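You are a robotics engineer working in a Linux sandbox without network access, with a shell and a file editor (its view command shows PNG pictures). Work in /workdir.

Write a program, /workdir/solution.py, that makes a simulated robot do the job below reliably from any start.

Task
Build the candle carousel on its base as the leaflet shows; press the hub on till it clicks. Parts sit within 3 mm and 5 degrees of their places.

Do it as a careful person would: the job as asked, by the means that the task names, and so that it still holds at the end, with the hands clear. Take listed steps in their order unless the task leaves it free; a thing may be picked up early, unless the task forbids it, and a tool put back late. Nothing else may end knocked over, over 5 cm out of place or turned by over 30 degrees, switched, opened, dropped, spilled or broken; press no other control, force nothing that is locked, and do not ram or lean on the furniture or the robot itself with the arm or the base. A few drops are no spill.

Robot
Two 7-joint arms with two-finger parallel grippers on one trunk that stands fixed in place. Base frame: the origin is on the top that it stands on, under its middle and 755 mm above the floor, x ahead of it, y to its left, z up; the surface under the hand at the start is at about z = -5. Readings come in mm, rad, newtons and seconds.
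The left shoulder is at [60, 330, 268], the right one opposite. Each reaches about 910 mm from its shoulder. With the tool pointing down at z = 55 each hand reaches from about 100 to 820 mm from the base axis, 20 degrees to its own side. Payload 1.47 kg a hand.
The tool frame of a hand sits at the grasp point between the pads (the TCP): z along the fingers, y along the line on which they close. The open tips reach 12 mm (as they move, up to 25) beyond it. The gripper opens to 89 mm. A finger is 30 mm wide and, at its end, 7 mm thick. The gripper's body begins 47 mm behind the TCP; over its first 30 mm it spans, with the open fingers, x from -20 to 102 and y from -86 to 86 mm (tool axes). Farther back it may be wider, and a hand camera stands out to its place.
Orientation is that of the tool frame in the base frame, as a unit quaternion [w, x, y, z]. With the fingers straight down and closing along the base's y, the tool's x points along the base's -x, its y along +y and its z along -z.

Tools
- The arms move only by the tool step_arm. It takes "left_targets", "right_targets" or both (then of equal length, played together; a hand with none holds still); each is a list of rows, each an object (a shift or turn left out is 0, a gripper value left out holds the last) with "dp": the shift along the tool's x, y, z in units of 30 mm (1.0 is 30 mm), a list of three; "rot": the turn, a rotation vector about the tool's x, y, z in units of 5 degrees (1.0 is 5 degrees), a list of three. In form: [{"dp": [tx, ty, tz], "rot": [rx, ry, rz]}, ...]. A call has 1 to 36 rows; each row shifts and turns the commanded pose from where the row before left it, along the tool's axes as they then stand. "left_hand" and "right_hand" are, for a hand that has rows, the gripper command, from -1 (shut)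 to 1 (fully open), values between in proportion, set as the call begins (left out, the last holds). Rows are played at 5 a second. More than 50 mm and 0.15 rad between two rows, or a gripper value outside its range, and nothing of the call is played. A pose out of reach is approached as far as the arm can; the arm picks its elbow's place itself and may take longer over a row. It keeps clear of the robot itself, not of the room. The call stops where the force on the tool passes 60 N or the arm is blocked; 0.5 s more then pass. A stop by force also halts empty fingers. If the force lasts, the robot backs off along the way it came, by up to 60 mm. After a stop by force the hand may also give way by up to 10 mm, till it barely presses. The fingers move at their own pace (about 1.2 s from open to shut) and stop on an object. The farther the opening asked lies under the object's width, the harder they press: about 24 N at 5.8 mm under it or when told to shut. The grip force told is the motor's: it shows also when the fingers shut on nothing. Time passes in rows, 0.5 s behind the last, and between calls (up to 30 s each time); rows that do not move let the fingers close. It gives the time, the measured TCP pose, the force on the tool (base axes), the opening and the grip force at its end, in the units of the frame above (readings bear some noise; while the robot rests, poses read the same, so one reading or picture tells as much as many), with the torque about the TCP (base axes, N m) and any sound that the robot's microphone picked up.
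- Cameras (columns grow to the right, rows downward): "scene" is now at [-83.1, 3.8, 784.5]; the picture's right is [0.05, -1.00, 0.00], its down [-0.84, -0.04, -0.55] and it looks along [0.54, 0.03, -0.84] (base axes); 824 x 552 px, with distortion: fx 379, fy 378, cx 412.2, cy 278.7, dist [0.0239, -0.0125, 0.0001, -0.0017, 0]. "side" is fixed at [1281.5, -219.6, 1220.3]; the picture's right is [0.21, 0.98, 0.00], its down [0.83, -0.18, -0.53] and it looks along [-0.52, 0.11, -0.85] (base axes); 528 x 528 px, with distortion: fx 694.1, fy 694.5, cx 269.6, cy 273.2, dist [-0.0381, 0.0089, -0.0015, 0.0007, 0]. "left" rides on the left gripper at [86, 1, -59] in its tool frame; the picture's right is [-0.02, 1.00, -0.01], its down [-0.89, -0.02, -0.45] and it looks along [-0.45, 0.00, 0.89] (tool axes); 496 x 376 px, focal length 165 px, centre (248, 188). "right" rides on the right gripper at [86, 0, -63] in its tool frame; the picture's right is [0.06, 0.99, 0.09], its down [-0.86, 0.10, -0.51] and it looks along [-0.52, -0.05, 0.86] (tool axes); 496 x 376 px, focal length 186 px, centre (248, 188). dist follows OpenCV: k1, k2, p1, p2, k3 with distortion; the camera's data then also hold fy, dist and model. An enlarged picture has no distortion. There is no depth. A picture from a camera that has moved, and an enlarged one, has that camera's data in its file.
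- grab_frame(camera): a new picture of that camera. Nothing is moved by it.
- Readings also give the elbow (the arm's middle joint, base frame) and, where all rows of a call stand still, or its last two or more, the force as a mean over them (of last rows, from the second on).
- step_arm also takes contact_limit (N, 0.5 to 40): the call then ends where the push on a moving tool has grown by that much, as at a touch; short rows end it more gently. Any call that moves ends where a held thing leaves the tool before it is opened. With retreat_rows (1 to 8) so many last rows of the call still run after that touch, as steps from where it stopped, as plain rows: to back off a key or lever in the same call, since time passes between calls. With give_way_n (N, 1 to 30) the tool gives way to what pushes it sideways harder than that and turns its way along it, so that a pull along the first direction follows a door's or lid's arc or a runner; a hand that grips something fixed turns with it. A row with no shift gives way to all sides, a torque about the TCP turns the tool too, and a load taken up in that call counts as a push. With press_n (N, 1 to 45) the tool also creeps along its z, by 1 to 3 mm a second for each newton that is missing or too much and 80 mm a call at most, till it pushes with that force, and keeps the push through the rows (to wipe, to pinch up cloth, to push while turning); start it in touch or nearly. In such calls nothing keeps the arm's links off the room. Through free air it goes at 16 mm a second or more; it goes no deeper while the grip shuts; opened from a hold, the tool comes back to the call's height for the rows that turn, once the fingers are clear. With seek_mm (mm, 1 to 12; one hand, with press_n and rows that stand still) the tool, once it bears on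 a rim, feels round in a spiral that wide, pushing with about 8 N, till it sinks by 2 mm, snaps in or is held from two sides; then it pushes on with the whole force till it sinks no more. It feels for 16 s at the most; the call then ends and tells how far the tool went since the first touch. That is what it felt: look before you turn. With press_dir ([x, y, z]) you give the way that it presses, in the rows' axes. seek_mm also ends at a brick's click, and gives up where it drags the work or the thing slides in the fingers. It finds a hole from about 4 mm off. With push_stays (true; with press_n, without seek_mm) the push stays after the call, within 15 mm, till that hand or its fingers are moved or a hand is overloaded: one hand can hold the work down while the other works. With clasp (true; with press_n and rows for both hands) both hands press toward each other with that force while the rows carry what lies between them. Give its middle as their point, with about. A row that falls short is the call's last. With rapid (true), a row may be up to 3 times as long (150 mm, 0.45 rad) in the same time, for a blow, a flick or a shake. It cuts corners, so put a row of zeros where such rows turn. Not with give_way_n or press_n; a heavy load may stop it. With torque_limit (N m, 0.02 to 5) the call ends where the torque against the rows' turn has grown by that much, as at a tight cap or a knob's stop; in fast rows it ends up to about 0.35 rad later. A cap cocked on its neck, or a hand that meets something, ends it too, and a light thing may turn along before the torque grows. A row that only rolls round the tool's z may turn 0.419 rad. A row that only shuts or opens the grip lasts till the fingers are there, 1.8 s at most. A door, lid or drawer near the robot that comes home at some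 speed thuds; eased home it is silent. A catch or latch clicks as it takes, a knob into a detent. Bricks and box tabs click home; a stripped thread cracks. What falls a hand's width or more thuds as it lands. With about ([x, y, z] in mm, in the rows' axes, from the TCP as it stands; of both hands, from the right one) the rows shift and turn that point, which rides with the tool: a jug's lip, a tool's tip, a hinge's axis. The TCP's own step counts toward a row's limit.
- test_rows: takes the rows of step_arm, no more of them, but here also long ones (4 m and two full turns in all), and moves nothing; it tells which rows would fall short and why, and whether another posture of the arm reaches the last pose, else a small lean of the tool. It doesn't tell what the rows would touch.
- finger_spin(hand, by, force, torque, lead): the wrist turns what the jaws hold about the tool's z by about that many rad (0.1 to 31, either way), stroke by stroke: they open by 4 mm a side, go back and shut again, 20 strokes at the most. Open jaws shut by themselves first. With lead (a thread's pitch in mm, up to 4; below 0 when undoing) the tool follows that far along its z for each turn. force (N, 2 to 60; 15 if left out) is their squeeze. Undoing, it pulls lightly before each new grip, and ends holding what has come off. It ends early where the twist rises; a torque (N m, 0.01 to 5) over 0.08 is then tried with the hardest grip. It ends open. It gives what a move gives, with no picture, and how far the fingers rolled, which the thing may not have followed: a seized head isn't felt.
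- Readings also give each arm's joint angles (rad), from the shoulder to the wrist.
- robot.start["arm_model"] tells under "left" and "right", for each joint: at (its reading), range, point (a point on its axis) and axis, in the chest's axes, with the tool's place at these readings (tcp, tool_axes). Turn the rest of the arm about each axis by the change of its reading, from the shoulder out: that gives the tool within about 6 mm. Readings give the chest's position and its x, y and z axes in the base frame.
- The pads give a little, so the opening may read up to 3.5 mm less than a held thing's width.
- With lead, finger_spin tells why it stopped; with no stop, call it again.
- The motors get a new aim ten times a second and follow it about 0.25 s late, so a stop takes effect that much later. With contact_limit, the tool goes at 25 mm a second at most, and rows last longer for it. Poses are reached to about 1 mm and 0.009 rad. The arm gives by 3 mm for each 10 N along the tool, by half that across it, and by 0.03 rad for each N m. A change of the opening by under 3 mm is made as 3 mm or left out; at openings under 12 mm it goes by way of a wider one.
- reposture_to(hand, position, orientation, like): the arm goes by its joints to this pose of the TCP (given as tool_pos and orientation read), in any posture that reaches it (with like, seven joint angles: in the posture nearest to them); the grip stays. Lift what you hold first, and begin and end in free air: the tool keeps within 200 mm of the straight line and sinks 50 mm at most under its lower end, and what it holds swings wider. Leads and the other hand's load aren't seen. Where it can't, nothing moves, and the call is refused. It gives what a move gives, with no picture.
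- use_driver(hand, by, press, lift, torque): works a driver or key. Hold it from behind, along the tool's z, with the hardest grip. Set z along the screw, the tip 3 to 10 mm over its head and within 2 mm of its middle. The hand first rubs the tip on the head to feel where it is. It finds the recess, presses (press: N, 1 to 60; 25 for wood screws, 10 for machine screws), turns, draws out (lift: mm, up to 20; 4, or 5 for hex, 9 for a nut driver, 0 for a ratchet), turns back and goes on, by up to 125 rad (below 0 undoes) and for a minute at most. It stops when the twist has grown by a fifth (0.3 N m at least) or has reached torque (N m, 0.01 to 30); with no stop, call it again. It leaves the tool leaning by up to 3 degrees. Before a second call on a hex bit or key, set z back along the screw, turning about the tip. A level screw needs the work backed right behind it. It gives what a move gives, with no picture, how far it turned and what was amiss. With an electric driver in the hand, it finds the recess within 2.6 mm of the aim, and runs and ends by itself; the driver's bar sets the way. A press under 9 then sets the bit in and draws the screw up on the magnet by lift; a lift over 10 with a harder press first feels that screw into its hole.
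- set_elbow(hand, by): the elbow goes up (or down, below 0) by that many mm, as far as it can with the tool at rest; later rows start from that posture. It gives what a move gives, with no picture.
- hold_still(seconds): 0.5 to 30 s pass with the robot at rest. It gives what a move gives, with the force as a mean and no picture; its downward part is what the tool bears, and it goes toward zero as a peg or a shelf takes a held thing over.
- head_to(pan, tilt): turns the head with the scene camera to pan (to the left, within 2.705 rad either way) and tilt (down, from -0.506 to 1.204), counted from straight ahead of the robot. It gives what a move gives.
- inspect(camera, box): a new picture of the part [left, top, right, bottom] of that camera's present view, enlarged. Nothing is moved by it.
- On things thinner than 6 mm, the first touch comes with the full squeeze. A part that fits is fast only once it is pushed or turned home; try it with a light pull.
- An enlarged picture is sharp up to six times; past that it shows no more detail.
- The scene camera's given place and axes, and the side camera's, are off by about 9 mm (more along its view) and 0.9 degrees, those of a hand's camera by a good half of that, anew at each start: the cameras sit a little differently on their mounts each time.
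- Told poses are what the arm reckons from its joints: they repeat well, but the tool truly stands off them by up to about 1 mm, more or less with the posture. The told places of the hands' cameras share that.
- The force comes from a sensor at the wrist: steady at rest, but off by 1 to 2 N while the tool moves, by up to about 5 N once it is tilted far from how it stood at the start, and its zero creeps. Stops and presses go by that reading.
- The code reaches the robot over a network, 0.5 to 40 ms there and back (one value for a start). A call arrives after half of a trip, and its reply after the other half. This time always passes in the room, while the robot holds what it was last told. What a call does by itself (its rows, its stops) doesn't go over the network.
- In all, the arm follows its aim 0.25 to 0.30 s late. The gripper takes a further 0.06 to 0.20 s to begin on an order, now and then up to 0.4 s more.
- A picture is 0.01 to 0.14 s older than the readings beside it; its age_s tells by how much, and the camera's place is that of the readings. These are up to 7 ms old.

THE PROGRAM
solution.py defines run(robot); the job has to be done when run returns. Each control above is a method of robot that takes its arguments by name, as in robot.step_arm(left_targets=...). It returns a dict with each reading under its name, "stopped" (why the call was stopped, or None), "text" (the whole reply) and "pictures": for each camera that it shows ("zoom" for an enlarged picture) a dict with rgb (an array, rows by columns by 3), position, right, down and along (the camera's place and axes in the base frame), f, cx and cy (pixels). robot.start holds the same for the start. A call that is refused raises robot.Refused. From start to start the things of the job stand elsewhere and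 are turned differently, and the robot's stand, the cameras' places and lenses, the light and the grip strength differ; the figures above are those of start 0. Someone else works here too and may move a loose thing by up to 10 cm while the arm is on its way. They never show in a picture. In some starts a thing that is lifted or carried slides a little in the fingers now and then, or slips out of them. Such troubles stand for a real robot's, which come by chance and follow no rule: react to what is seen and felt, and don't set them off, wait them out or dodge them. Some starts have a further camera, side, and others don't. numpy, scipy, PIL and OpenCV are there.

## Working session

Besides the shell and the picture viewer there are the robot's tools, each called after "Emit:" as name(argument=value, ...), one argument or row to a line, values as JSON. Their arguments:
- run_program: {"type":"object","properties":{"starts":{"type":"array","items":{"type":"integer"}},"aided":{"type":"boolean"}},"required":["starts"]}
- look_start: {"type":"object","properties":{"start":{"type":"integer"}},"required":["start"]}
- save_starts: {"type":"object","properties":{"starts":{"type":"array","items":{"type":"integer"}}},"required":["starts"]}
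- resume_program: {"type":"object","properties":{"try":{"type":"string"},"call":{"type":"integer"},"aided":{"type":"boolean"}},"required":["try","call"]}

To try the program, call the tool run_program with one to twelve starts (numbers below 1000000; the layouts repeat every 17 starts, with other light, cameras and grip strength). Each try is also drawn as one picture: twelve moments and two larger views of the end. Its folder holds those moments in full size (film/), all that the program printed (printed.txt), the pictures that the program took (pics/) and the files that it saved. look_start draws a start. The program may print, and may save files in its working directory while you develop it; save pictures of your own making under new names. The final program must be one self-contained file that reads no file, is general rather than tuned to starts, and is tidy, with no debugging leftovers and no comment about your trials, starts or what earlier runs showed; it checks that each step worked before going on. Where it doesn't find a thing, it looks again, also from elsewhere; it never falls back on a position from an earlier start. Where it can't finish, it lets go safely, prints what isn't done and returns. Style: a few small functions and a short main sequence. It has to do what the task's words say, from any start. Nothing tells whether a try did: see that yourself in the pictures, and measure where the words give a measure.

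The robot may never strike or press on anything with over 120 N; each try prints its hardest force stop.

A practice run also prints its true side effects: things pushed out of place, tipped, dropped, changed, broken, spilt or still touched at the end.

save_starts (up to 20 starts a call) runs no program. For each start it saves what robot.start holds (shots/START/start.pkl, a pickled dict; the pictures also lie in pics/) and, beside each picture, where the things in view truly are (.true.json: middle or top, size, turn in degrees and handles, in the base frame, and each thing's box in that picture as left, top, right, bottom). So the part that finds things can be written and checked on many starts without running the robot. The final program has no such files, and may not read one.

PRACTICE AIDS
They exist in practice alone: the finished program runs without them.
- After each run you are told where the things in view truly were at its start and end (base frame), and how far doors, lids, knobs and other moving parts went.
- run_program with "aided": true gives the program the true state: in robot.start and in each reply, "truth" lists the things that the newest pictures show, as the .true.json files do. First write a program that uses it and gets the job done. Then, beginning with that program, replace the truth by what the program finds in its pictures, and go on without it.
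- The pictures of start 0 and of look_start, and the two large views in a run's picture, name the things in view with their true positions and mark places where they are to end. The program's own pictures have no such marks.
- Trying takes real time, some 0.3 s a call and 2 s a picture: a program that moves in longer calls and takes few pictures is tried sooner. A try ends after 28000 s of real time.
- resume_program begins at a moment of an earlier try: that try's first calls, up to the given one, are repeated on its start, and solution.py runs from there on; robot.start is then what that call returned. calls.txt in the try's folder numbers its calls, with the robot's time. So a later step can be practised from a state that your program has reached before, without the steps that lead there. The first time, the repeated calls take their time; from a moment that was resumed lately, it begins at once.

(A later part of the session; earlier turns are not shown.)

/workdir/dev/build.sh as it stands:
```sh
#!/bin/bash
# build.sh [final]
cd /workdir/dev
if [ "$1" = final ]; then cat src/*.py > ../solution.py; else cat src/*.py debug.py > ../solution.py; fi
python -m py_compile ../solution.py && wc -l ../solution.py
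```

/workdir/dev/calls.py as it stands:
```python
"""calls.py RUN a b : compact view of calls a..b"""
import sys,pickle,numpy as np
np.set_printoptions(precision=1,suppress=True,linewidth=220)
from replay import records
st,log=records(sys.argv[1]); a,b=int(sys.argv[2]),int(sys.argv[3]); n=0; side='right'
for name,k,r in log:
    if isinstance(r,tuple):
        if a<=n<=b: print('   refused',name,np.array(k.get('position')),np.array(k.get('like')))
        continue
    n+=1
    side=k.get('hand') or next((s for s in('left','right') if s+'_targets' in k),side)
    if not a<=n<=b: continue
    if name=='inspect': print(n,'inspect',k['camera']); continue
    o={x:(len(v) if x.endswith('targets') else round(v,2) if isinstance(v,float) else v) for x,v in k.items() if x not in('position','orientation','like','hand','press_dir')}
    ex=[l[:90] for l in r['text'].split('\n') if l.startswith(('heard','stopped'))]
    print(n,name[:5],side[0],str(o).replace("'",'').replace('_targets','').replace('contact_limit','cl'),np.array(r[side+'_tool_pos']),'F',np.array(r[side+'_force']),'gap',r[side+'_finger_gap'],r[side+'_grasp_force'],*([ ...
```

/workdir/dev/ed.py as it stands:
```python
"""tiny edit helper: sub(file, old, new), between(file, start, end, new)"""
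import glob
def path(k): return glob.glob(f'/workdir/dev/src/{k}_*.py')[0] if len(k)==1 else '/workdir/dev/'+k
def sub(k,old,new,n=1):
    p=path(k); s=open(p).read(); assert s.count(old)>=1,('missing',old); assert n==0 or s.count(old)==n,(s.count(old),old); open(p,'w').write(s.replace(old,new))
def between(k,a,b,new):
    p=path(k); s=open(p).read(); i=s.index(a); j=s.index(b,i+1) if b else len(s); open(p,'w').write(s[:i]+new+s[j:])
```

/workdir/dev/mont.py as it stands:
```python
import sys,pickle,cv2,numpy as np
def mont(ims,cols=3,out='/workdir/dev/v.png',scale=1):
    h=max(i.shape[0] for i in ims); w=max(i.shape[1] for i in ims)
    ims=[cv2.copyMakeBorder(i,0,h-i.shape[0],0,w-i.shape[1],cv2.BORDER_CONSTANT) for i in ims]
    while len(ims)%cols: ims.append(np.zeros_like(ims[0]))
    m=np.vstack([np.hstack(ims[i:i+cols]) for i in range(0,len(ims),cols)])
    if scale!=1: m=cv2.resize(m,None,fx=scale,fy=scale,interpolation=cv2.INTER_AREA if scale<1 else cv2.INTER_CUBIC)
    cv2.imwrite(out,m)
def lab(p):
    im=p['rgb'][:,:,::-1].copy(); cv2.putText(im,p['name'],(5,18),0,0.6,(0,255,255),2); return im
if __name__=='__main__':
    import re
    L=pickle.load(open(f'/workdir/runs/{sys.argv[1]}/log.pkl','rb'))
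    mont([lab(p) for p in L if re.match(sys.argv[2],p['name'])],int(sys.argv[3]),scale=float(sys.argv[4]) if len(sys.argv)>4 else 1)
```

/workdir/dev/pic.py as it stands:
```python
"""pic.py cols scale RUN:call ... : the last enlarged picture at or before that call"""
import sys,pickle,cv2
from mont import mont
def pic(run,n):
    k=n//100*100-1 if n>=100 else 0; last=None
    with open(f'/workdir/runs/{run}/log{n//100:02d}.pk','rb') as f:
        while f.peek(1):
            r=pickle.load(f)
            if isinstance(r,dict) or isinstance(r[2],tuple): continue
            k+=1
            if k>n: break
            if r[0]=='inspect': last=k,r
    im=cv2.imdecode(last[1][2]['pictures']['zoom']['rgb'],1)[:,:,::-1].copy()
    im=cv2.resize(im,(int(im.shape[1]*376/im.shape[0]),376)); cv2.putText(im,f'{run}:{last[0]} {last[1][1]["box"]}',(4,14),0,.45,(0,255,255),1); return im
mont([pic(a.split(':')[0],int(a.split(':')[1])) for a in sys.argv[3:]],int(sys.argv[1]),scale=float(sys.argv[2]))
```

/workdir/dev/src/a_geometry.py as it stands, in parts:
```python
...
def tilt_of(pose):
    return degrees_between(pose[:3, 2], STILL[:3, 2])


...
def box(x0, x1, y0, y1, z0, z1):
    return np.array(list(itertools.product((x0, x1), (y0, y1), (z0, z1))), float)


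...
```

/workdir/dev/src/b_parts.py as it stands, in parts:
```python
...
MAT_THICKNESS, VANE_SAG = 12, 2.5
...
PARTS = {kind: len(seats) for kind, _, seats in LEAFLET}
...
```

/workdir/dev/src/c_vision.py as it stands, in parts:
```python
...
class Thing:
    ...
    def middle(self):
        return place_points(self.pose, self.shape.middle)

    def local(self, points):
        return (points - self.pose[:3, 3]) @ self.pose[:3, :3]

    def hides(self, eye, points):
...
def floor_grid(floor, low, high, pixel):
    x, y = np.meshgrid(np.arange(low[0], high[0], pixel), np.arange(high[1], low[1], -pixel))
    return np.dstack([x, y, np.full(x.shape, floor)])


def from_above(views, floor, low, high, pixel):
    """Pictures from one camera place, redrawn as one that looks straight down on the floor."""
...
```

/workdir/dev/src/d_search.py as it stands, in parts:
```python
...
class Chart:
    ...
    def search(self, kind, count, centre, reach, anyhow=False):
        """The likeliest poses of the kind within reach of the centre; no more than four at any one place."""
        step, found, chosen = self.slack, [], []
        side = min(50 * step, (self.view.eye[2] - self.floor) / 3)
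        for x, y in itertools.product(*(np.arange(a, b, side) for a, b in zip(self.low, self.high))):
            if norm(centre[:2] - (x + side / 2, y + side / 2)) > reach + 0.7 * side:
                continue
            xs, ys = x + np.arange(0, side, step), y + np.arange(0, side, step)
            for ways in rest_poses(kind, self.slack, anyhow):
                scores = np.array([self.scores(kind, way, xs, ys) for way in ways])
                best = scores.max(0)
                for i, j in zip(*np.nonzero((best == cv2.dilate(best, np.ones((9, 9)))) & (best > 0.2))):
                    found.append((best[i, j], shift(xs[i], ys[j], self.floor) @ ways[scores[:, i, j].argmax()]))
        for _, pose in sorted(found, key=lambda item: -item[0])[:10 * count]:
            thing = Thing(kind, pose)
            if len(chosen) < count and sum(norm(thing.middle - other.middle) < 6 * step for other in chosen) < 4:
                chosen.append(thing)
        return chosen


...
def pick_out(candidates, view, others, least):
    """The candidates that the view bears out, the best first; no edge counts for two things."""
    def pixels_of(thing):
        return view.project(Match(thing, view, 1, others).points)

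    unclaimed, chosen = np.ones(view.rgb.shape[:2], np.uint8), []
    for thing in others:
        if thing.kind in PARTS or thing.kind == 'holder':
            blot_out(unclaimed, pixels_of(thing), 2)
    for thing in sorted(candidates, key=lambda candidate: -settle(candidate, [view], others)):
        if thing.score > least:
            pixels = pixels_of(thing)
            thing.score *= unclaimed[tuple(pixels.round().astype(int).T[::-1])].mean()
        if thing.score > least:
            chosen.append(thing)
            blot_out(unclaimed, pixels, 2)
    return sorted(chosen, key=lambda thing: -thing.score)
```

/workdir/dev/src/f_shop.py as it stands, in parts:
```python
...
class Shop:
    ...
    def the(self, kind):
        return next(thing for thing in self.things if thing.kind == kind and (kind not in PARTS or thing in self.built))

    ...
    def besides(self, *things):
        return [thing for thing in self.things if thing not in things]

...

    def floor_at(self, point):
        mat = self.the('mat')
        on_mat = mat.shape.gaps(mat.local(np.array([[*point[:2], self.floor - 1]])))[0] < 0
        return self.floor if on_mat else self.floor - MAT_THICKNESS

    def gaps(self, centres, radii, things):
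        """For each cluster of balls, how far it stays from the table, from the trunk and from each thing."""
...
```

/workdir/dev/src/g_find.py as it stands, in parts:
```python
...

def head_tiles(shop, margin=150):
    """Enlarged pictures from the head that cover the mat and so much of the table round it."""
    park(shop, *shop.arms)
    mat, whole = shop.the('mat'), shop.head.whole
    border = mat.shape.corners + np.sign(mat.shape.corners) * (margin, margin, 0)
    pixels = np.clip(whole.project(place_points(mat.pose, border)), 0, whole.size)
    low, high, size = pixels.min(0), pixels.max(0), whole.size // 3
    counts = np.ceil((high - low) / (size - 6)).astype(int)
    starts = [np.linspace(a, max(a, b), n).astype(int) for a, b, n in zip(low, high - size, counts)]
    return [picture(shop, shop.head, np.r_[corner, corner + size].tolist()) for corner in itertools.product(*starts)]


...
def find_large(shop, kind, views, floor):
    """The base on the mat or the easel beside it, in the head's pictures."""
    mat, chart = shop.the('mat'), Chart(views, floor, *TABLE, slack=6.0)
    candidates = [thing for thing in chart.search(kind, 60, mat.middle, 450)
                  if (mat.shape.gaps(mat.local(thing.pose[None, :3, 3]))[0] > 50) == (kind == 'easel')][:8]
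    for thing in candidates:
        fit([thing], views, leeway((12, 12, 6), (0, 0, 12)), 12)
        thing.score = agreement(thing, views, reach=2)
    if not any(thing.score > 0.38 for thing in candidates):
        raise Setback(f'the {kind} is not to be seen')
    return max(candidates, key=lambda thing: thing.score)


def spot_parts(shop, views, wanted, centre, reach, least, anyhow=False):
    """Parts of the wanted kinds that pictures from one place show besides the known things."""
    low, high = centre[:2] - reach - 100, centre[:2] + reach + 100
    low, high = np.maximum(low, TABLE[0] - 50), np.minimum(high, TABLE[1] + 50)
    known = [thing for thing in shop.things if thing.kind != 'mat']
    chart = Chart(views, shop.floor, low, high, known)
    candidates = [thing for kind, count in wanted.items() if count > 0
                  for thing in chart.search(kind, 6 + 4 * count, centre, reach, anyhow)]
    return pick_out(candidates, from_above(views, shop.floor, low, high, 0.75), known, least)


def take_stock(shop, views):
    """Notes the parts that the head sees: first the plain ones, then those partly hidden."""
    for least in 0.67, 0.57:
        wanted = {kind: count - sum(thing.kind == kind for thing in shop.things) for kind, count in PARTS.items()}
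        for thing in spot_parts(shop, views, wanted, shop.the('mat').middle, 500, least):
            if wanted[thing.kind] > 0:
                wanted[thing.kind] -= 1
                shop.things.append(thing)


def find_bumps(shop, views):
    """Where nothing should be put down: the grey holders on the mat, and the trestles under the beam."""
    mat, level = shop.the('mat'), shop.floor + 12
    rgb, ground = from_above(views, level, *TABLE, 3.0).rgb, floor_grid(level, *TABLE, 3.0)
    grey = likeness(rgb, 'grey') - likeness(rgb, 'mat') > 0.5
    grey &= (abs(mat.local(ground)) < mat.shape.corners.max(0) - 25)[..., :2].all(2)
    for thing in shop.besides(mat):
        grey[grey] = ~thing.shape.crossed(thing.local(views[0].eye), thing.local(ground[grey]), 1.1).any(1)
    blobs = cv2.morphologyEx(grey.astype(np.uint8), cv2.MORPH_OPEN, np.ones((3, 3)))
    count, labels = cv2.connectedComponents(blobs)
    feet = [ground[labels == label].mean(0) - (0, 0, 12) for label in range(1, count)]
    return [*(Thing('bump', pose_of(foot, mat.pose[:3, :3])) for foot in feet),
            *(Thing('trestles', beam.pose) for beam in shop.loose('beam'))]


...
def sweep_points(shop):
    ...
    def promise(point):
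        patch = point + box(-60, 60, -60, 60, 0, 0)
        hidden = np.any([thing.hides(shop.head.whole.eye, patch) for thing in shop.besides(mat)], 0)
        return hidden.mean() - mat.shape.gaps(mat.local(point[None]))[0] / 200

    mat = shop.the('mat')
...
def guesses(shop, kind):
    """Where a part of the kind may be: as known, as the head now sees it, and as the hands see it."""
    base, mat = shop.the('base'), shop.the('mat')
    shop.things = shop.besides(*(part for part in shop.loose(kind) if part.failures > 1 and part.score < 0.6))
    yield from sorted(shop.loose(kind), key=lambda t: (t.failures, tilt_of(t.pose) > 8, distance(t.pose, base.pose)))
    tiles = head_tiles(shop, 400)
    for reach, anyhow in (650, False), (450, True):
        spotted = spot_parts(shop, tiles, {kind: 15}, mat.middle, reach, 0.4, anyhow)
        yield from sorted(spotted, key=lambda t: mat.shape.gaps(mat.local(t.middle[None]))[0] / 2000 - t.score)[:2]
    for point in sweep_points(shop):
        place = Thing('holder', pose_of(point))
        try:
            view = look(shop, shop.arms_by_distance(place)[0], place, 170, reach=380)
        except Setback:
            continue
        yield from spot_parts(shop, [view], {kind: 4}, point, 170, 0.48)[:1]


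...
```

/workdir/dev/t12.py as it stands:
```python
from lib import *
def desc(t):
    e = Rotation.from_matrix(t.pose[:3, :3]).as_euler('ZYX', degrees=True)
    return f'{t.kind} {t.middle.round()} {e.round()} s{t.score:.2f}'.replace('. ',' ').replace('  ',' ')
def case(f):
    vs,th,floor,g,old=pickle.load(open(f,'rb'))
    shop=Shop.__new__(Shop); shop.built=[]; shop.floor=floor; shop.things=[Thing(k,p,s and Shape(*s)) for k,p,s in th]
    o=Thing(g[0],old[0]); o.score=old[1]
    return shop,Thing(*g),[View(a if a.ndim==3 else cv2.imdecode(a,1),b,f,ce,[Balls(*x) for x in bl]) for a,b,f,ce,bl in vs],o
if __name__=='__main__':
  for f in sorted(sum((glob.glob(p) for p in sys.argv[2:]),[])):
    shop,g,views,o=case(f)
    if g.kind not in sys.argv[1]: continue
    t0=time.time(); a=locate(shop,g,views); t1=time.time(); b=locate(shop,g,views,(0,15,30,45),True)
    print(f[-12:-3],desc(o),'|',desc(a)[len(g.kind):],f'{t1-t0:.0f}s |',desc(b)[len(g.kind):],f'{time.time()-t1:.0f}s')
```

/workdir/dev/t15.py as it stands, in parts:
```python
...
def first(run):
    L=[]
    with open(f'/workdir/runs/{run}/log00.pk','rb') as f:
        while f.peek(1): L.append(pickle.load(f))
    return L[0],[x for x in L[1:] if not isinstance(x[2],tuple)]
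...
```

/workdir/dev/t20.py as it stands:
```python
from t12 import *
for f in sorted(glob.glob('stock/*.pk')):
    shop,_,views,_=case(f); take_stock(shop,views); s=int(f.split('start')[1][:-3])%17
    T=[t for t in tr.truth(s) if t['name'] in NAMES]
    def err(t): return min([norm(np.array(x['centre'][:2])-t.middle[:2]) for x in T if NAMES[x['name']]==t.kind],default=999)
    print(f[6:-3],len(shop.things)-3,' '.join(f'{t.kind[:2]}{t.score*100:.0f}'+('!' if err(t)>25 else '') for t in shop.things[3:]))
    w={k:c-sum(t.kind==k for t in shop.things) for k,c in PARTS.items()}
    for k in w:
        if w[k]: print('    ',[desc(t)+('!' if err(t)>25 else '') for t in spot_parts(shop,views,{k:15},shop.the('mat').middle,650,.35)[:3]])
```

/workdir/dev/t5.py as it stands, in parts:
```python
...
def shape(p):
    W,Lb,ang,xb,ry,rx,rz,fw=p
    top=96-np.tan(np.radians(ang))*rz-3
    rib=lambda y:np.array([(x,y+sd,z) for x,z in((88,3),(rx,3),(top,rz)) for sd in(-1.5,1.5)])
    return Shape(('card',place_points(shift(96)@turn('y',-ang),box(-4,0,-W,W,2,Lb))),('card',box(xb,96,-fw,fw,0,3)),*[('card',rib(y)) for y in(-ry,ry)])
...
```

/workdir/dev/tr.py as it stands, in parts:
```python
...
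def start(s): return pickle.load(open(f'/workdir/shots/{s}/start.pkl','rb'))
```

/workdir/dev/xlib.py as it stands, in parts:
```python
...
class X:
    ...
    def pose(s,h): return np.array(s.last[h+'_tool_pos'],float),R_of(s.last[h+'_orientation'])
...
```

View /workdir/dev/v.png

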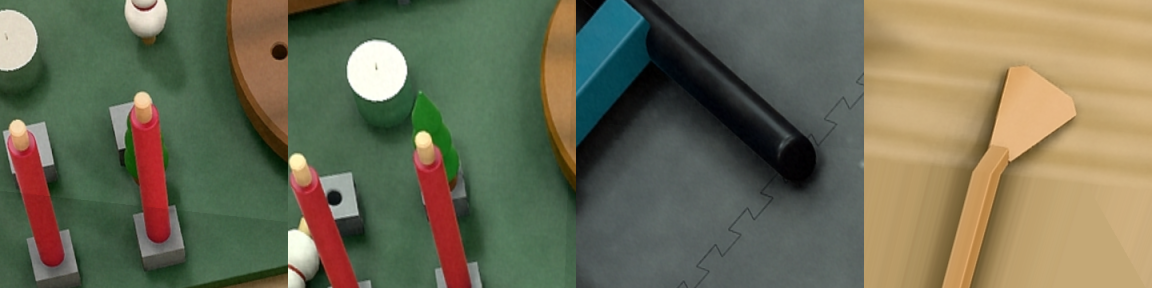

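```bash
cd /workdir/dev; python - <<'E'
from ed import *
sub('f','''    def floor_at(self, point):
        mat = self.the('mat')
        on_mat = mat.shape.gaps(mat.local(np.array([[*point[:2], self.floor - 1]])))[0] < 0
        return self.floor if on_mat else self.floor - MAT_THICKNESS
''','''    def off_mat(self, point):
        """How far beside the mat the point is."""
        mat = self.the('mat')
        return norm(np.maximum(abs(mat.local(point)) - mat.shape.corners.max(0), 0)[:2])

    def floor_at(self, point):
        return self.floor - MAT_THICKNESS * (self.off_mat(point) > 0)
''')
sub('g','''    candidates = [thing for thing in chart.search(kind, 60, mat.middle, 450)
                  if (mat.shape.gaps(mat.local(thing.pose[None, :3, 3]))[0] > 50) == (kind == 'easel')][:8]''','''    candidates = [thing for thing in chart.search(kind, 60, mat.middle, 450)
                  if (shop.off_mat(thing.pose[:3, 3]) > 50) == (kind == 'easel')][:8]''')
sub('g','''    """Parts of the wanted kinds that pictures from one place show besides the known things."""''','''    """Parts of the wanted kinds that pictures from one place show besides the known things, the likeliest first."""''')
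sub('g','''    return pick_out(candidates, from_above(views, shop.floor, low, high, 0.75), known, least)
''','''    spotted = pick_out(candidates, from_above(views, shop.floor, low, high, 0.75), known, least)
    return sorted(spotted, key=lambda thing: shop.off_mat(thing.middle) / 2000 - thing.score)
''')
sub('d','''    """The candidates that the view bears out, the best first; no edge counts for two things."""''','''    """The candidates that the view bears out; no edge counts for two things."""''')
sub('d','''        if thing.kind in PARTS or thing.kind == 'holder':''','''        if thing.kind in PARTS:''')
sub('d','''    return sorted(chosen, key=lambda thing: -thing.score)''','''    return chosen''')
between('g','def take_stock','def find_bumps','''def take_stock(shop, views):
    """Notes the parts that the head sees: first the plain ones, then those partly hidden if they stand upright."""
    for least, most_tilt in (0.67, 180), (0.57, 180), (0.36, 8):
        wanted = {kind: count - sum(thing.kind == kind for thing in shop.things) for kind, count in PARTS.items()}
        if not any(wanted.values()):
            break
        for thing in spot_parts(shop, views, wanted, shop.the('mat').middle, 500, least):
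            if wanted[thing.kind] > 0 and tilt_of(thing.pose) <= most_tilt:
                wanted[thing.kind] -= 1
                shop.things.append(thing)


''')
sub('g','''        spotted = spot_parts(shop, tiles, {kind: 15}, mat.middle, reach, 0.4, anyhow)
        yield from sorted(spotted, key=lambda t: mat.shape.gaps(mat.local(t.middle[None]))[0] / 2000 - t.score)[:2]
''','''        yield from spot_parts(shop, tiles, {kind: 15}, mat.middle, reach, 0.35, anyhow)[:2]
''')
sub('g','''        patch = point + box(-60, 60, -60, 60, 0, 0)
        hidden = np.any([thing.hides(shop.head.whole.eye, patch) for thing in shop.besides(mat)], 0)
        return hidden.mean() - mat.shape.gaps(mat.local(point[None]))[0] / 200
''','''        patch = floor_grid(point[2], point - 80, point + 80, 20).reshape(-1, 3)
        hidden = np.any([thing.hides(shop.head.whole.eye, patch) for thing in shop.besides(mat)], 0)
        return hidden.mean() - shop.off_mat(point) / 250
''')
sub('g','def head_tiles(shop, margin=150):','def head_tiles(shop, margin=170):')
E
python t20.py; ./build.sh
```

```text
023_start12 15 po89 tu87 va86 be86 hu85 va84 va84 va82 po81 fi81 va77 sn74 te71 va69 te69
023_start13 15 hu88 po87 tu86 va85 po85 va84 va82 va82 be79 va78 va76 te75 sn71 te70 fi60
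023_start14 14 va92 hu91 po89 po86 va85 tu85 va84 va83 be82 sn80 te76 te70 va69 va59
     ['fir [434 61 45.] [21 0 0.] s0.38', 'fir [453 -25 21.] [ 31 82 180.] s0.37!']
023_start16 15 hu91 tu88 po86 va84 po83 va83 be82 va82 te81 va80 va79 te76 va71 sn67 fi56
023_start19 15 hu90 po89 po88 be85 va85 va85 va84 va82 tu82 sn79 va79 fi79 te77 va74 te72
023_start20 15 po93 hu90 va89 va86 va86 va86 be85 tu84 fi83 va80 va79 sn78 te74 po73 te72
023_start23 14 hu89 tu89 be88 po87 va86 po86 va85 va84 va82 sn76 te73 te71 va70 fi66
     ['vane [ 366 -273  21.] [-98 -10 -80.] s0.42!', 'vane [407 234 21.] [-102 -16 -83.] s0.39!', 'vane [392 61 21.] [-98 -11 -81.] s0.39!']
023_start25 15 hu90 tu87 va87 va86 va85 va85 po84 va84 po82 be81 te79 te72 sn70 va67 fi64
029_start26 15 hu88 po88 va86 tu82 po81 va80 va79 va79 sn78 fi77 va74 te74 be73 va73 te71
029_start27 14 po89 tu88 be88 hu88 va84 va84 po83 va81 te79 te79 fi79 va78 sn78 va73
     ['vane [ 727 -323  21.] [-79 -4 -61.] s0.39!', 'vane [ 446 -440  23.] [-78 -5 -76.] s0.39!', 'vane [643 -19 26.] [96 7 1.] s0.37!']
029_start28 15 po89 hu89 po87 va86 be86 va85 va85 tu83 va83 va82 sn76 va76 te68 te67 fi67
029_start30 15 hu90 po87 po86 tu85 va84 va84 va83 va82 va80 va78 te78 sn77 te76 be72 fi60
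029_start37 15 po92 hu91 va89 tu88 va85 va85 be83 fi83 sn82 va82 va78 te78 va78 te74 po71
029_start40 15 tu89 hu88 po87 be87 po87 va86 va85 va83 va81 te76 sn72 va72 te71 va68 fi64
2097 ../solution.py
```

Emit:
run_program(
  starts=[47,17,18,21,22,24,42,44],
)

```text
start 47: the program ran to its end; ended at 1153 s after 806 calls; force stops 0; side effects: none; picture: runs/030_start47/film.png
truly, at the start (base frame, mm): carousel base middle [545.0, -363.0, 32.0], turned 85.0 degrees; carousel turntable middle [495.0, 41.0, 76.0], turned -141.0 degrees; carousel fir middle [482.0, -91.0, 20.0], turned -174.0 degrees; carousel snowman middle [604.0, -198.0, 40.0], turned 149.0 degrees; tealight middle [598.0, -130.0, 19.0], turned -36.0 degrees; carousel post middle [443.0, -146.0, 74.0], turned 81.0 degrees; tealight middle [625.0, -26.0, 19.0], turned -50.0 degrees; carousel post middle [454.0, -77.0, 74.0], turned -134.0 degrees; carousel beam middle [671.0, -131.0, 21.0], turned -110.0 degrees; carousel vane middle [582.0, -540.0, 25.0], turned -99.0 degrees; carousel vane middle [493.0, -526.0, 25.0], turned -99.0 degrees; carousel vane middle [404.0, -511.0, 25.0], turned -99.0 degrees; carousel vane middle [559.0, -683.0, 25.0], turned -99.0 degrees; carousel vane middle [470.0, -669.0, 25.0], turned -99.0 degrees; carousel vane middle [381.0, -654.0, 25.0], turned -99.0 degrees; vane hub middle [703.0, 37.0, 33.0], turned -162.0 degrees
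truly, at the end (base frame, mm): carousel base middle [543.0, -363.0, 32.0], turned 85.0 degrees; carousel turntable middle [544.0, -363.0, 108.0], turned -96.0 degrees; carousel fir middle [547.0, -329.0, 78.0], turned -49.0 degrees; carousel snowman middle [540.0, -396.0, 73.0], turned 62.0 degrees; tealight middle [617.0, -368.0, 36.0], turned -88.0 degrees; carousel post middle [549.0, -293.0, 88.0], turned 62.0 degrees; tealight middle [469.0, -357.0, 36.0], turned 8.0 degrees; carousel post middle [537.0, -433.0, 88.0], turned 179.0 degrees; carousel beam middle [544.0, -363.0, 144.0], turned 85.0 degrees; carousel vane middle [538.0, -434.0, 178.0], turned -95.0 degrees; carousel vane middle [550.0, -291.0, 178.0], turned 85.0 degrees; carousel vane middle [484.0, -322.0, 178.0], turned 145.0 degrees; carousel vane middle [603.0, -404.0, 178.0], turned -35.0 degrees; carousel vane middle [479.0, -393.0, 178.0], turned -155.0 degrees; carousel vane middle [609.0, -332.0, 178.0], turned 25.0 degrees; vane hub middle [544.0, -363.0, 185.0], turned -95.0 degrees
Setback: the fingers did not get the fir.
The carousel is built.
[806] END setbacks 1 real 1451s cpu 205s sim 1153.3

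start 17: the program ran to its end; ended at 17 s after 18 calls; force stops 0; side effects: none; picture: runs/030_start17/film.png
truly, at the start (base frame, mm): carousel base middle [454.0, -78.0, 31.0], turned -59.0 degrees; carousel turntable middle [232.0, 214.0, 75.0], turned -160.0 degrees; carousel fir middle [386.0, 57.0, 48.0], turned 120.0 degrees; carousel snowman middle [351.0, 118.0, 43.0], turned 120.0 degrees; tealight middle [427.0, 168.0, 18.0], turned -51.0 degrees; carousel post middle [325.0, 22.0, 73.0], turned 120.0 degrees; tealight middle [374.0, 235.0, 18.0], turned 17.0 degrees; carousel post middle [290.0, 83.0, 73.0], turned 120.0 degrees; carousel beam middle [486.0, 179.0, 20.0], turned -60.0 degrees; carousel vane middle [683.0, -195.0, 25.0], turned -60.0 degrees; carousel vane middle [605.0, -240.0, 25.0], turned -60.0 degrees; carousel vane middle [495.0, -276.0, 13.0], turned -16.0 degrees; carousel vane middle [779.0, -274.0, 15.0], turned 145.0 degrees; carousel vane middle [678.0, -365.0, 25.0], turned -60.0 degrees; carousel vane middle [600.0, -411.0, 25.0], turned -60.0 degrees; vane hub middle [400.0, 341.0, 32.0], turned -91.0 degrees
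truly, at the end (base frame, mm): carousel base middle [454.0, -78.0, 31.0], turned -59.0 degrees; carousel turntable middle [232.0, 214.0, 75.0], turned -160.0 degrees; carousel fir middle [386.0, 57.0, 48.0], turned 120.0 degrees; carousel snowman middle [351.0, 118.0, 43.0], turned 120.0 degrees; tealight middle [427.0, 168.0, 18.0], turned -51.0 degrees; carousel post middle [325.0, 22.0, 73.0], turned 120.0 degrees; tealight middle [374.0, 235.0, 18.0], turned 17.0 degrees; carousel post middle [290.0, 83.0, 73.0], turned 120.0 degrees; carousel beam middle [486.0, 179.0, 20.0], turned -60.0 degrees; carousel vane middle [683.0, -195.0, 25.0], turned -60.0 degrees; carousel vane middle [605.0, -240.0, 25.0], turned -60.0 degrees; carousel vane middle [495.0, -276.0, 13.0], turned -16.0 degrees; carousel vane middle [779.0, -274.0, 15.0], turned 145.0 degrees; carousel vane middle [678.0, -365.0, 25.0], turned -60.0 degrees; carousel vane middle [600.0, -411.0, 25.0], turned -60.0 degrees; vane hub middle [400.0, 341.0, 32.0], turned -91.0 degrees
Setback: the base is not to be seen.
Setback: the base is not to be seen.
Setback: the base is not to be seen.
Setback: the base is not to be seen.
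Stopped: the work place cannot be made out. Not built in: turntable, snowman, fir, tealight, tealight, post, post, beam, hub, vane, vane, vane, vane, vane, vane.
[18] END setbacks 4 real 29s cpu 4s sim 17.0

start 18: the program ran to its end; ended at 1024 s after 740 calls; force stops 0; side effects: none; picture: runs/030_start18/film.png
truly, at the start (base frame, mm): carousel base middle [513.0, -173.0, 36.0], turned 81.0 degrees; carousel turntable middle [522.0, 174.0, 80.0], turned -180.0 degrees; carousel fir middle [542.0, -24.0, 48.0], turned 101.0 degrees; carousel snowman middle [502.0, 51.0, 43.0], turned -129.0 degrees; tealight middle [602.0, -1.0, 22.0], turned 107.0 degrees; carousel post middle [451.0, 10.0, 77.0], turned -43.0 degrees; tealight middle [618.0, 109.0, 22.0], turned -147.0 degrees; carousel post middle [461.0, 79.0, 77.0], turned 82.0 degrees; carousel beam middle [668.0, 40.0, 25.0], turned -101.0 degrees; carousel vane middle [595.0, -383.0, 29.0], turned -98.0 degrees; carousel vane middle [506.0, -370.0, 29.0], turned -98.0 degrees; carousel vane middle [417.0, -356.0, 29.0], turned -98.0 degrees; carousel vane middle [574.0, -526.0, 29.0], turned -98.0 degrees; carousel vane middle [485.0, -513.0, 29.0], turned -98.0 degrees; carousel vane middle [396.0, -500.0, 29.0], turned -98.0 degrees; vane hub middle [702.0, 238.0, 37.0], turned 161.0 degrees
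truly, at the end (base frame, mm): carousel base middle [513.0, -173.0, 36.0], turned 81.0 degrees; carousel turntable middle [514.0, -173.0, 112.0], turned 82.0 degrees; carousel fir middle [509.0, -207.0, 81.0], turned 46.0 degrees; carousel snowman middle [518.0, -140.0, 76.0], turned -21.0 degrees; tealight middle [586.0, -185.0, 40.0], turned 127.0 degrees; carousel post middle [524.0, -104.0, 92.0], turned -9.0 degrees; tealight middle [440.0, -162.0, 40.0], turned 19.0 degrees; carousel post middle [502.0, -243.0, 92.0], turned -70.0 degrees; carousel beam middle [514.0, -173.0, 148.0], turned -99.0 degrees; carousel vane middle [504.0, -245.0, 181.0], turned -98.0 degrees; carousel vane middle [524.0, -102.0, 181.0], turned 82.0 degrees; carousel vane middle [571.0, -217.0, 181.0], turned -38.0 degrees; carousel vane middle [447.0, -201.0, 181.0], turned -158.0 degrees; carousel vane middle [457.0, -129.0, 181.0], turned 142.0 degrees; carousel vane middle [580.0, -146.0, 181.0], turned 22.0 degrees; vane hub middle [514.0, -173.0, 189.0], turned -158.0 degrees
The carousel is built.
[740] END setbacks 0 real 1334s cpu 194s sim 1023.6

start 21: the program ran to its end; ended at 1248 s after 846 calls; force stops 0; side effects: none; picture: runs/030_start21/film.png
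truly, at the start (base frame, mm): carousel base middle [515.0, -101.0, 35.0], turned 88.0 degrees; carousel turntable middle [351.0, 272.0, 79.0], turned -148.0 degrees; carousel fir middle [436.0, 49.0, 48.0], turned 8.0 degrees; carousel snowman middle [525.0, 96.0, 23.0], turned 121.0 degrees; tealight middle [675.0, -32.0, 18.0], turned 132.0 degrees; carousel post middle [395.0, 61.0, 77.0], turned 58.0 degrees; tealight middle [439.0, 214.0, 22.0], turned 3.0 degrees; carousel post middle [382.0, 129.0, 77.0], turned 100.0 degrees; carousel beam middle [600.0, 154.0, 24.0], turned 100.0 degrees; carousel vane middle [704.0, -205.0, 13.0], turned 100.0 degrees; carousel vane middle [569.0, -281.0, 28.0], turned -80.0 degrees; carousel vane middle [480.0, -297.0, 28.0], turned -80.0 degrees; carousel vane middle [705.0, -420.0, 16.0], turned 153.0 degrees; carousel vane middle [595.0, -424.0, 28.0], turned -80.0 degrees; carousel vane middle [506.0, -440.0, 28.0], turned -80.0 degrees; vane hub middle [512.0, 331.0, 36.0], turned 123.0 degrees
truly, at the end (base frame, mm): carousel base middle [515.0, -101.0, 35.0], turned 88.0 degrees; carousel turntable middle [515.0, -101.0, 111.0], turned -92.0 degrees; carousel fir middle [516.0, -67.0, 81.0], turned 109.0 degrees; carousel snowman middle [514.0, -135.0, 76.0], turned -76.0 degrees; tealight middle [590.0, -103.0, 39.0], turned -97.0 degrees; carousel post middle [518.0, -31.0, 91.0], turned 4.0 degrees; tealight middle [441.0, -99.0, 39.0], turned 151.0 degrees; carousel post middle [514.0, -171.0, 91.0], turned 23.0 degrees; carousel beam middle [516.0, -101.0, 147.0], turned -91.0 degrees; carousel vane middle [579.0, -67.0, 181.0], turned 28.0 degrees; carousel vane middle [577.0, -139.0, 181.0], turned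 -32.0 degrees; carousel vane middle [452.0, -135.0, 181.0], turned -152.0 degrees; carousel vane middle [514.0, -173.0, 181.0], turned -92.0 degrees; carousel vane middle [518.0, -29.0, 181.0], turned 88.0 degrees; carousel vane middle [454.0, -64.0, 181.0], turned 148.0 degrees; vane hub middle [515.0, -101.0, 188.0], turned 148.0 degrees
The carousel is built.
[846] END setbacks 0 real 1619s cpu 297s sim 1247.9

start 22: the program ran to its end; ended at 1043 s after 761 calls; force stops 0; side effects: none; picture: runs/030_start22/film.png
truly, at the start (base frame, mm): carousel base middle [516.0, -74.0, 32.0], turned -92.0 degrees; carousel turntable middle [501.0, 325.0, 76.0], turned 129.0 degrees; carousel fir middle [643.0, -148.0, 44.0], turned -161.0 degrees; carousel snowman middle [664.0, -52.0, 39.0], turned 133.0 degrees; tealight middle [579.0, 141.0, 18.0], turned 160.0 degrees; carousel post middle [423.0, 68.0, 70.0], turned -126.0 degrees; tealight middle [616.0, 264.0, 18.0], turned 81.0 degrees; carousel post middle [438.0, 162.0, 73.0], turned -83.0 degrees; carousel beam middle [662.0, 137.0, 18.0], turned 59.0 degrees; carousel vane middle [630.0, -279.0, 25.0], turned -91.0 degrees; carousel vane middle [540.0, -277.0, 25.0], turned -91.0 degrees; carousel vane middle [450.0, -276.0, 25.0], turned -91.0 degrees; carousel vane middle [627.0, -424.0, 25.0], turned -91.0 degrees; carousel vane middle [537.0, -422.0, 25.0], turned -91.0 degrees; carousel vane middle [447.0, -421.0, 25.0], turned -91.0 degrees; vane hub middle [677.0, 333.0, 33.0], turned -73.0 degrees
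truly, at the end (base frame, mm): carousel base middle [517.0, -74.0, 32.0], turned -92.0 degrees; carousel turntable middle [517.0, -74.0, 108.0], turned 85.0 degrees; carousel fir middle [514.0, -108.0, 77.0], turned -15.0 degrees; carousel snowman middle [519.0, -40.0, 72.0], turned -47.0 degrees; tealight middle [443.0, -72.0, 36.0], turned 15.0 degrees; carousel post middle [520.0, -5.0, 88.0], turned 85.0 degrees; tealight middle [591.0, -78.0, 36.0], turned -22.0 degrees; carousel post middle [514.0, -145.0, 88.0], turned -84.0 degrees; carousel beam middle [517.0, -75.0, 144.0], turned -92.0 degrees; carousel vane middle [513.0, -146.0, 177.0], turned -93.0 degrees; carousel vane middle [457.0, -35.0, 177.0], turned 147.0 degrees; carousel vane middle [577.0, -114.0, 177.0], turned -33.0 degrees; carousel vane middle [453.0, -107.0, 177.0], turned -153.0 degrees; carousel vane middle [521.0, -2.0, 177.0], turned 87.0 degrees; carousel vane middle [581.0, -42.0, 177.0], turned 27.0 degrees; vane hub middle [517.0, -74.0, 185.0], turned 27.0 degrees
The carousel is built.
[761] END setbacks 0 real 1379s cpu 195s sim 1043.3

start 24: the program ran to its end; ended at 1202 s after 863 calls; force stops 0; side effects: none; picture: runs/030_start24/film.png
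truly, at the start (base frame, mm): carousel base middle [537.0, -116.0, 32.0], turned 87.0 degrees; carousel turntable middle [450.0, 278.0, 76.0], turned 103.0 degrees; carousel fir middle [466.0, 0.0, 20.0], turned 176.0 degrees; carousel snowman middle [467.0, 144.0, 44.0], turned 108.0 degrees; tealight middle [549.0, 129.0, 18.0], turned -68.0 degrees; carousel post middle [395.0, 76.0, 73.0], turned 88.0 degrees; tealight middle [545.0, 207.0, 18.0], turned -171.0 degrees; carousel post middle [398.0, 146.0, 73.0], turned 0.0 degrees; carousel beam middle [623.0, 145.0, 21.0], turned -99.0 degrees; carousel vane middle [582.0, -298.0, 25.0], turned -92.0 degrees; carousel vane middle [492.0, -294.0, 25.0], turned -92.0 degrees; carousel vane middle [402.0, -291.0, 25.0], turned -92.0 degrees; carousel vane middle [577.0, -443.0, 25.0], turned -92.0 degrees; carousel vane middle [487.0, -439.0, 25.0], turned -92.0 degrees; carousel vane middle [397.0, -436.0, 25.0], turned -92.0 degrees; vane hub middle [637.0, 312.0, 33.0], turned 144.0 degrees
truly, at the end (base frame, mm): carousel base middle [537.0, -116.0, 32.0], turned 87.0 degrees; carousel turntable middle [538.0, -116.0, 108.0], turned -92.0 degrees; carousel fir middle [540.0, -82.0, 77.0], turned -102.0 degrees; carousel snowman middle [536.0, -150.0, 72.0], turned 38.0 degrees; tealight middle [611.0, -120.0, 36.0], turned -179.0 degrees; carousel post middle [541.0, -46.0, 88.0], turned 120.0 degrees; tealight middle [464.0, -113.0, 36.0], turned 47.0 degrees; carousel post middle [534.0, -186.0, 88.0], turned 119.0 degrees; carousel beam middle [538.0, -116.0, 144.0], turned 87.0 degrees; carousel vane middle [477.0, -78.0, 178.0], turned 148.0 degrees; carousel vane middle [535.0, -188.0, 178.0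], turned -92.0 degrees; carousel vane middle [540.0, -44.0, 178.0], turned 88.0 degrees; carousel vane middle [474.0, -150.0, 177.0], turned -152.0 degrees; carousel vane middle [599.0, -154.0, 178.0], turned -32.0 degrees; carousel vane middle [601.0, -82.0, 178.0], turned 28.0 degrees; vane hub middle [538.0, -116.0, 185.0], turned -152.0 degrees
Setback: the fir cannot be put there as it is held.
Setback: the tealight has slipped out of the fingers.
The carousel is built.
[863] END setbacks 2 real 1537s cpu 227s sim 1202.0

start 42: the program ran to its end; ended at 1231 s after 887 calls; force stops 0; side effects: none; picture: runs/030_start42/film.png
truly, at the start (base frame, mm): carousel base middle [463.0, -225.0, 27.0], turned 64.0 degrees; carousel turntable middle [479.0, 188.0, 71.0], turned -44.0 degrees; carousel fir middle [475.0, -86.0, 39.0], turned -25.0 degrees; carousel snowman middle [471.0, 2.0, 39.0], turned -178.0 degrees; tealight middle [535.0, -96.0, 14.0], turned -50.0 degrees; carousel post middle [385.0, -48.0, 68.0], turned -45.0 degrees; tealight middle [568.0, 20.0, 14.0], turned 135.0 degrees; carousel post middle [403.0, 20.0, 68.0], turned 75.0 degrees; carousel beam middle [610.0, -51.0, 16.0], turned 75.0 degrees; carousel vane middle [550.0, -423.0, 5.0], turned 78.0 degrees; carousel vane middle [397.0, -431.0, 20.0], turned -105.0 degrees; carousel vane middle [310.0, -408.0, 20.0], turned -105.0 degrees; carousel vane middle [446.0, -594.0, 20.0], turned -105.0 degrees; carousel vane middle [359.0, -571.0, 20.0], turned -105.0 degrees; carousel vane middle [272.0, -548.0, 20.0], turned -105.0 degrees; vane hub middle [591.0, 115.0, 28.0], turned -153.0 degrees
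truly, at the end (base frame, mm): carousel base middle [464.0, -225.0, 27.0], turned 64.0 degrees; carousel turntable middle [464.0, -225.0, 103.0], turned 62.0 degrees; carousel fir middle [448.0, -256.0, 72.0], turned -130.0 degrees; carousel snowman middle [480.0, -195.0, 67.0], turned -124.0 degrees; tealight middle [398.0, -192.0, 31.0], turned 110.0 degrees; carousel post middle [494.0, -163.0, 83.0], turned -50.0 degrees; tealight middle [530.0, -258.0, 31.0], turned 121.0 degrees; carousel post middle [432.0, -288.0, 83.0], turned -71.0 degrees; carousel beam middle [464.0, -225.0, 139.0], turned -117.0 degrees; carousel vane middle [536.0, -221.0, 173.0], turned 3.0 degrees; carousel vane middle [432.0, -290.0, 173.0], turned -117.0 degrees; carousel vane middle [496.0, -161.0, 173.0], turned 63.0 degrees; carousel vane middle [503.0, -286.0, 173.0], turned -57.0 degrees; carousel vane middle [424.0, -165.0, 173.0], turned 123.0 degrees; carousel vane middle [392.0, -229.0, 173.0], turned -177.0 degrees; vane hub middle [464.0, -225.0, 180.0], turned 63.0 degrees
Setback: the fingers did not get the tealight.
The carousel is built.
[887] END setbacks 1 real 1546s cpu 236s sim 1231.1

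start 44: the program ran to its end; ended at 1220 s after 819 calls; force stops 0; side effects: none; picture: runs/030_start44/film.png
truly, at the start (base frame, mm): carousel base middle [485.0, -84.0, 35.0], turned 29.0 degrees; carousel turntable middle [307.0, 222.0, 79.0], turned -40.0 degrees; carousel fir middle [655.0, -86.0, 47.0], turned -66.0 degrees; carousel snowman middle [478.0, 58.0, 23.0], turned -138.0 degrees; tealight middle [518.0, 107.0, 22.0], turned 122.0 degrees; carousel post middle [375.0, 28.0, 76.0], turned 91.0 degrees; tealight middle [434.0, 202.0, 22.0], turned 177.0 degrees; carousel post middle [357.0, 95.0, 76.0], turned 105.0 degrees; carousel beam middle [572.0, 120.0, 24.0], turned -105.0 degrees; carousel vane middle [675.0, -195.0, 16.0], turned 127.0 degrees; carousel vane middle [575.0, -299.0, 28.0], turned -75.0 degrees; carousel vane middle [377.0, -398.0, 8.0], turned 34.0 degrees; carousel vane middle [699.0, -416.0, 28.0], turned -75.0 degrees; carousel vane middle [612.0, -439.0, 28.0], turned -75.0 degrees; carousel vane middle [525.0, -462.0, 28.0], turned -75.0 degrees; vane hub middle [528.0, 336.0, 36.0], turned -174.0 degrees
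truly, at the end (base frame, mm): carousel base middle [485.0, -84.0, 35.0], turned 29.0 degrees; carousel turntable middle [485.0, -84.0, 111.0], turned 29.0 degrees; carousel fir middle [456.0, -100.0, 80.0], turned 30.0 degrees; carousel snowman middle [515.0, -67.0, 75.0], turned 135.0 degrees; tealight middle [521.0, -148.0, 39.0], turned 70.0 degrees; carousel post middle [424.0, -118.0, 91.0], turned -118.0 degrees; tealight middle [449.0, -19.0, 39.0], turned -47.0 degrees; carousel post middle [546.0, -50.0, 91.0], turned 86.0 degrees; carousel beam middle [486.0, -84.0, 147.0], turned -151.0 degrees; carousel vane middle [423.0, -120.0, 181.0], turned -151.0 degrees; carousel vane middle [548.0, -120.0, 181.0], turned -31.0 degrees; carousel vane middle [548.0, -49.0, 181.0], turned 29.0 degrees; carousel vane middle [486.0, -12.0, 181.0], turned 89.0 degrees; carousel vane middle [485.0, -156.0, 181.0], turned -91.0 degrees; carousel vane middle [423.0, -48.0, 181.0], turned 149.0 degrees; vane hub middle [485.0, -84.0, 188.0], turned -151.0 degrees
The carousel is built.
[819] END setbacks 0 real 1621s cpu 296s sim 1219.8
```

```bash
cd /workdir/dev; python calls.py 030_start17 1 18 | cut -c1-60; python pic.py 2 1 030_start17:6 030_start17:7 030_start17:9 030_start17:12
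```

```text
1 repos r {} [ 533.  -240.7  588.7] F [ 0.2  0.4 -0.3] gap 8
2 repos r {} [ 442.3 -335.4  889.5] F [ 0.1 -0.2 -0.6] gap 8
3 repos l {} [536.1 259.8 578.7] F [0.4 0.2 0.3] gap 88.9 0.
4 repos l {} [442.8 335.7 889.4] F [0.4 0.2 0. ] gap 88.9 0.
5 head_ l {pan: -0.1, tilt: 1.05} [442.7 336.1 889.3] F [0.2
6 inspect scene
7 inspect scene
8 inspect scene
9 head_ l {pan: 0.05, tilt: 1.0} [442.8 336.1 889.3] F [0.4 
10 inspect scene
11 inspect scene
12 head_ l {pan: -0.3, tilt: 1.1} [442.8 336.1 889.3] F [0. 
13 inspect scene
14 inspect scene
15 inspect scene
16 head_ l {pan: 0.2, tilt: 1.15} [442.8 336.1 889.3] F [0.4
17 inspect scene
18 inspect scene
```

View /workdir/dev/v.png

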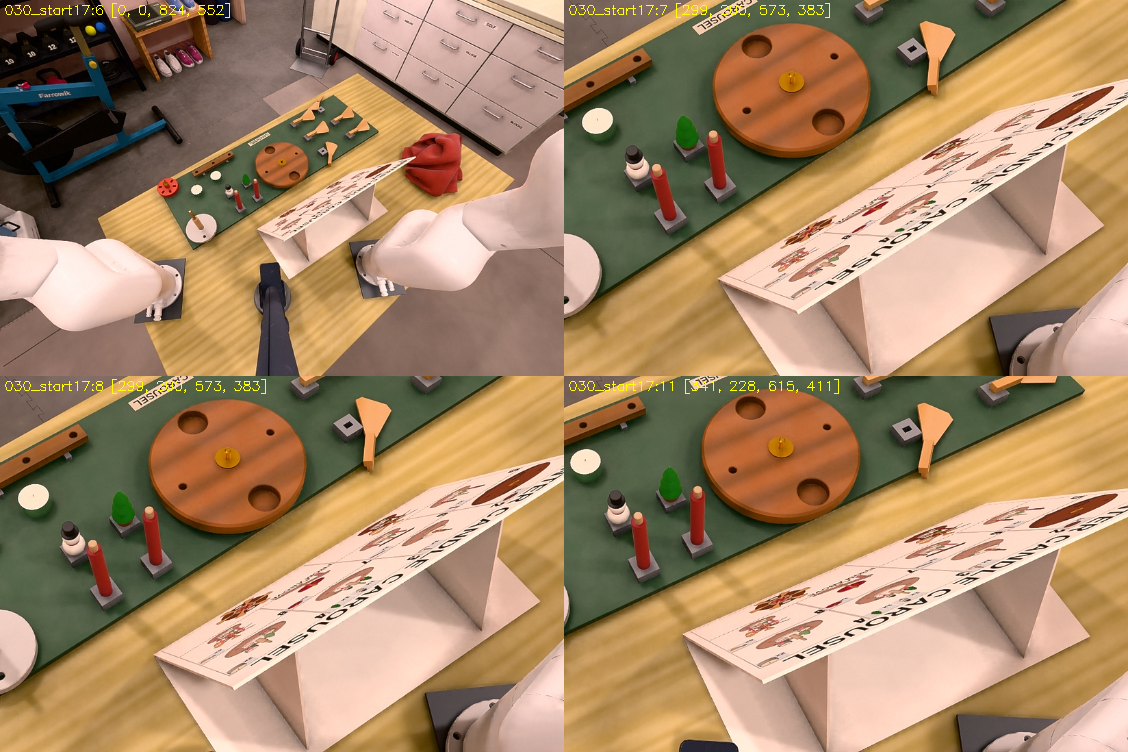

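Emit:
save_starts(
  starts=[17,100,101,102,103,104,105,106,107,108,109,110,111,112,113,114,115,116,118,119],
)

```text
shots/17: start.pkl, pics/000_scene.true.json, pics/000_right.true.json, pics/000_left.true.json, pics/000_side.true.json
shots/100: start.pkl, pics/000_scene.true.json, pics/000_right.true.json, pics/000_left.true.json, pics/000_side.true.json
shots/101: start.pkl, pics/000_scene.true.json, pics/000_right.true.json, pics/000_left.true.json, pics/000_side.true.json
shots/102: start.pkl, pics/000_scene.true.json, pics/000_right.true.json, pics/000_left.true.json, pics/000_side.true.json
shots/103: start.pkl, pics/000_scene.true.json, pics/000_right.true.json, pics/000_left.true.json, pics/000_side.true.json
shots/104: start.pkl, pics/000_scene.true.json, pics/000_right.true.json, pics/000_left.true.json, pics/000_side.true.json
shots/105: start.pkl, pics/000_scene.true.json, pics/000_right.true.json, pics/000_left.true.json, pics/000_side.true.json
shots/106: start.pkl, pics/000_scene.true.json, pics/000_right.true.json, pics/000_left.true.json, pics/000_side.true.json
shots/107: start.pkl, pics/000_scene.true.json, pics/000_right.true.json, pics/000_left.true.json, pics/000_side.true.json
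shots/108: start.pkl, pics/000_scene.true.json, pics/000_right.true.json, pics/000_left.true.json, pics/000_side.true.json
shots/109: start.pkl, pics/000_scene.true.json, pics/000_right.true.json, pics/000_left.true.json, pics/000_side.true.json
shots/110: start.pkl, pics/000_scene.true.json, pics/000_right.true.json, pics/000_left.true.json, pics/000_side.true.json
shots/111: start.pkl, pics/000_scene.true.json, pics/000_right.true.json, pics/000_left.true.json, pics/000_side.true.json
shots/112: start.pkl, pics/000_scene.true.json, pics/000_right.true.json, pics/000_left.true.json, pics/000_side.true.json
shots/113: start.pkl, pics/000_scene.true.json, pics/000_right.true.json, pics/000_left.true.json, pics/000_side.true.json
shots/114: start.pkl, pics/000_scene.true.json, pics/000_right.true.json, pics/000_left.true.json, pics/000_side.true.json
shots/115: start.pkl, pics/000_scene.true.json, pics/000_right.true.json, pics/000_left.true.json, pics/000_side.true.json
shots/116: start.pkl, pics/000_scene.true.json, pics/000_right.true.json, pics/000_left.true.json, pics/000_side.true.json
shots/118: start.pkl, pics/000_scene.true.json, pics/000_right.true.json, pics/000_left.true.json, pics/000_side.true.json
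shots/119: start.pkl, pics/000_scene.true.json, pics/000_right.true.json, pics/000_left.true.json, pics/000_side.true.json
```

```bash
cd /workdir; ls shots; cat dev/tr.py; ls shots/100 shots/100/pics
```

```text
0
1
10
100
1000
101
102
103
104
105
106
107
108
109
11
110
111
112
113
114
115
116
118
119
12
123456
13
14
15
16
17
18
19
2
20
21
22
23
3
32
34
4
49
5
5000
6
7
77777
8
9
999999
import json,glob,pickle,numpy as np
def truth(s):
    T={}
    for f in glob.glob(f'/workdir/shots/{s}/pics/*.true.json'):
        for t in json.load(open(f))['things']:
            T[(t['name'],tuple(t['centre']))]=t
    return sorted(T.values(),key=lambda t:t['name'])
def start(s): return pickle.load(open(f'/workdir/shots/{s}/start.pkl','rb'))
shots/100:
pics
start.pkl

shots/100/pics:
000_left.json
000_left.png
000_left.true.json
000_right.json
000_right.png
000_right.true.json
000_scene.json
000_scene.png
000_scene.true.json
000_side.json
000_side.png
000_side.true.json
```

```bash
cd /workdir/dev; cat > t22.py <<'E'
from lib import *
import os
S=sorted(map(int,os.listdir('../shots')))
cam=sys.argv[1]
ims=[]
for s in S:
    im=tr.start(s)['pictures'][cam]['rgb'][:,:,::-1]; im=cv2.resize(im,(200,140),interpolation=cv2.INTER_AREA); cv2.putText(im,str(s),(2,12),0,.45,(0,255,255),1); ims.append(im)
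mont(ims,7,scale=1)
E
python t22.py scene; cp v.png v2.png; python t22.py right
```

```text
(no output)
```

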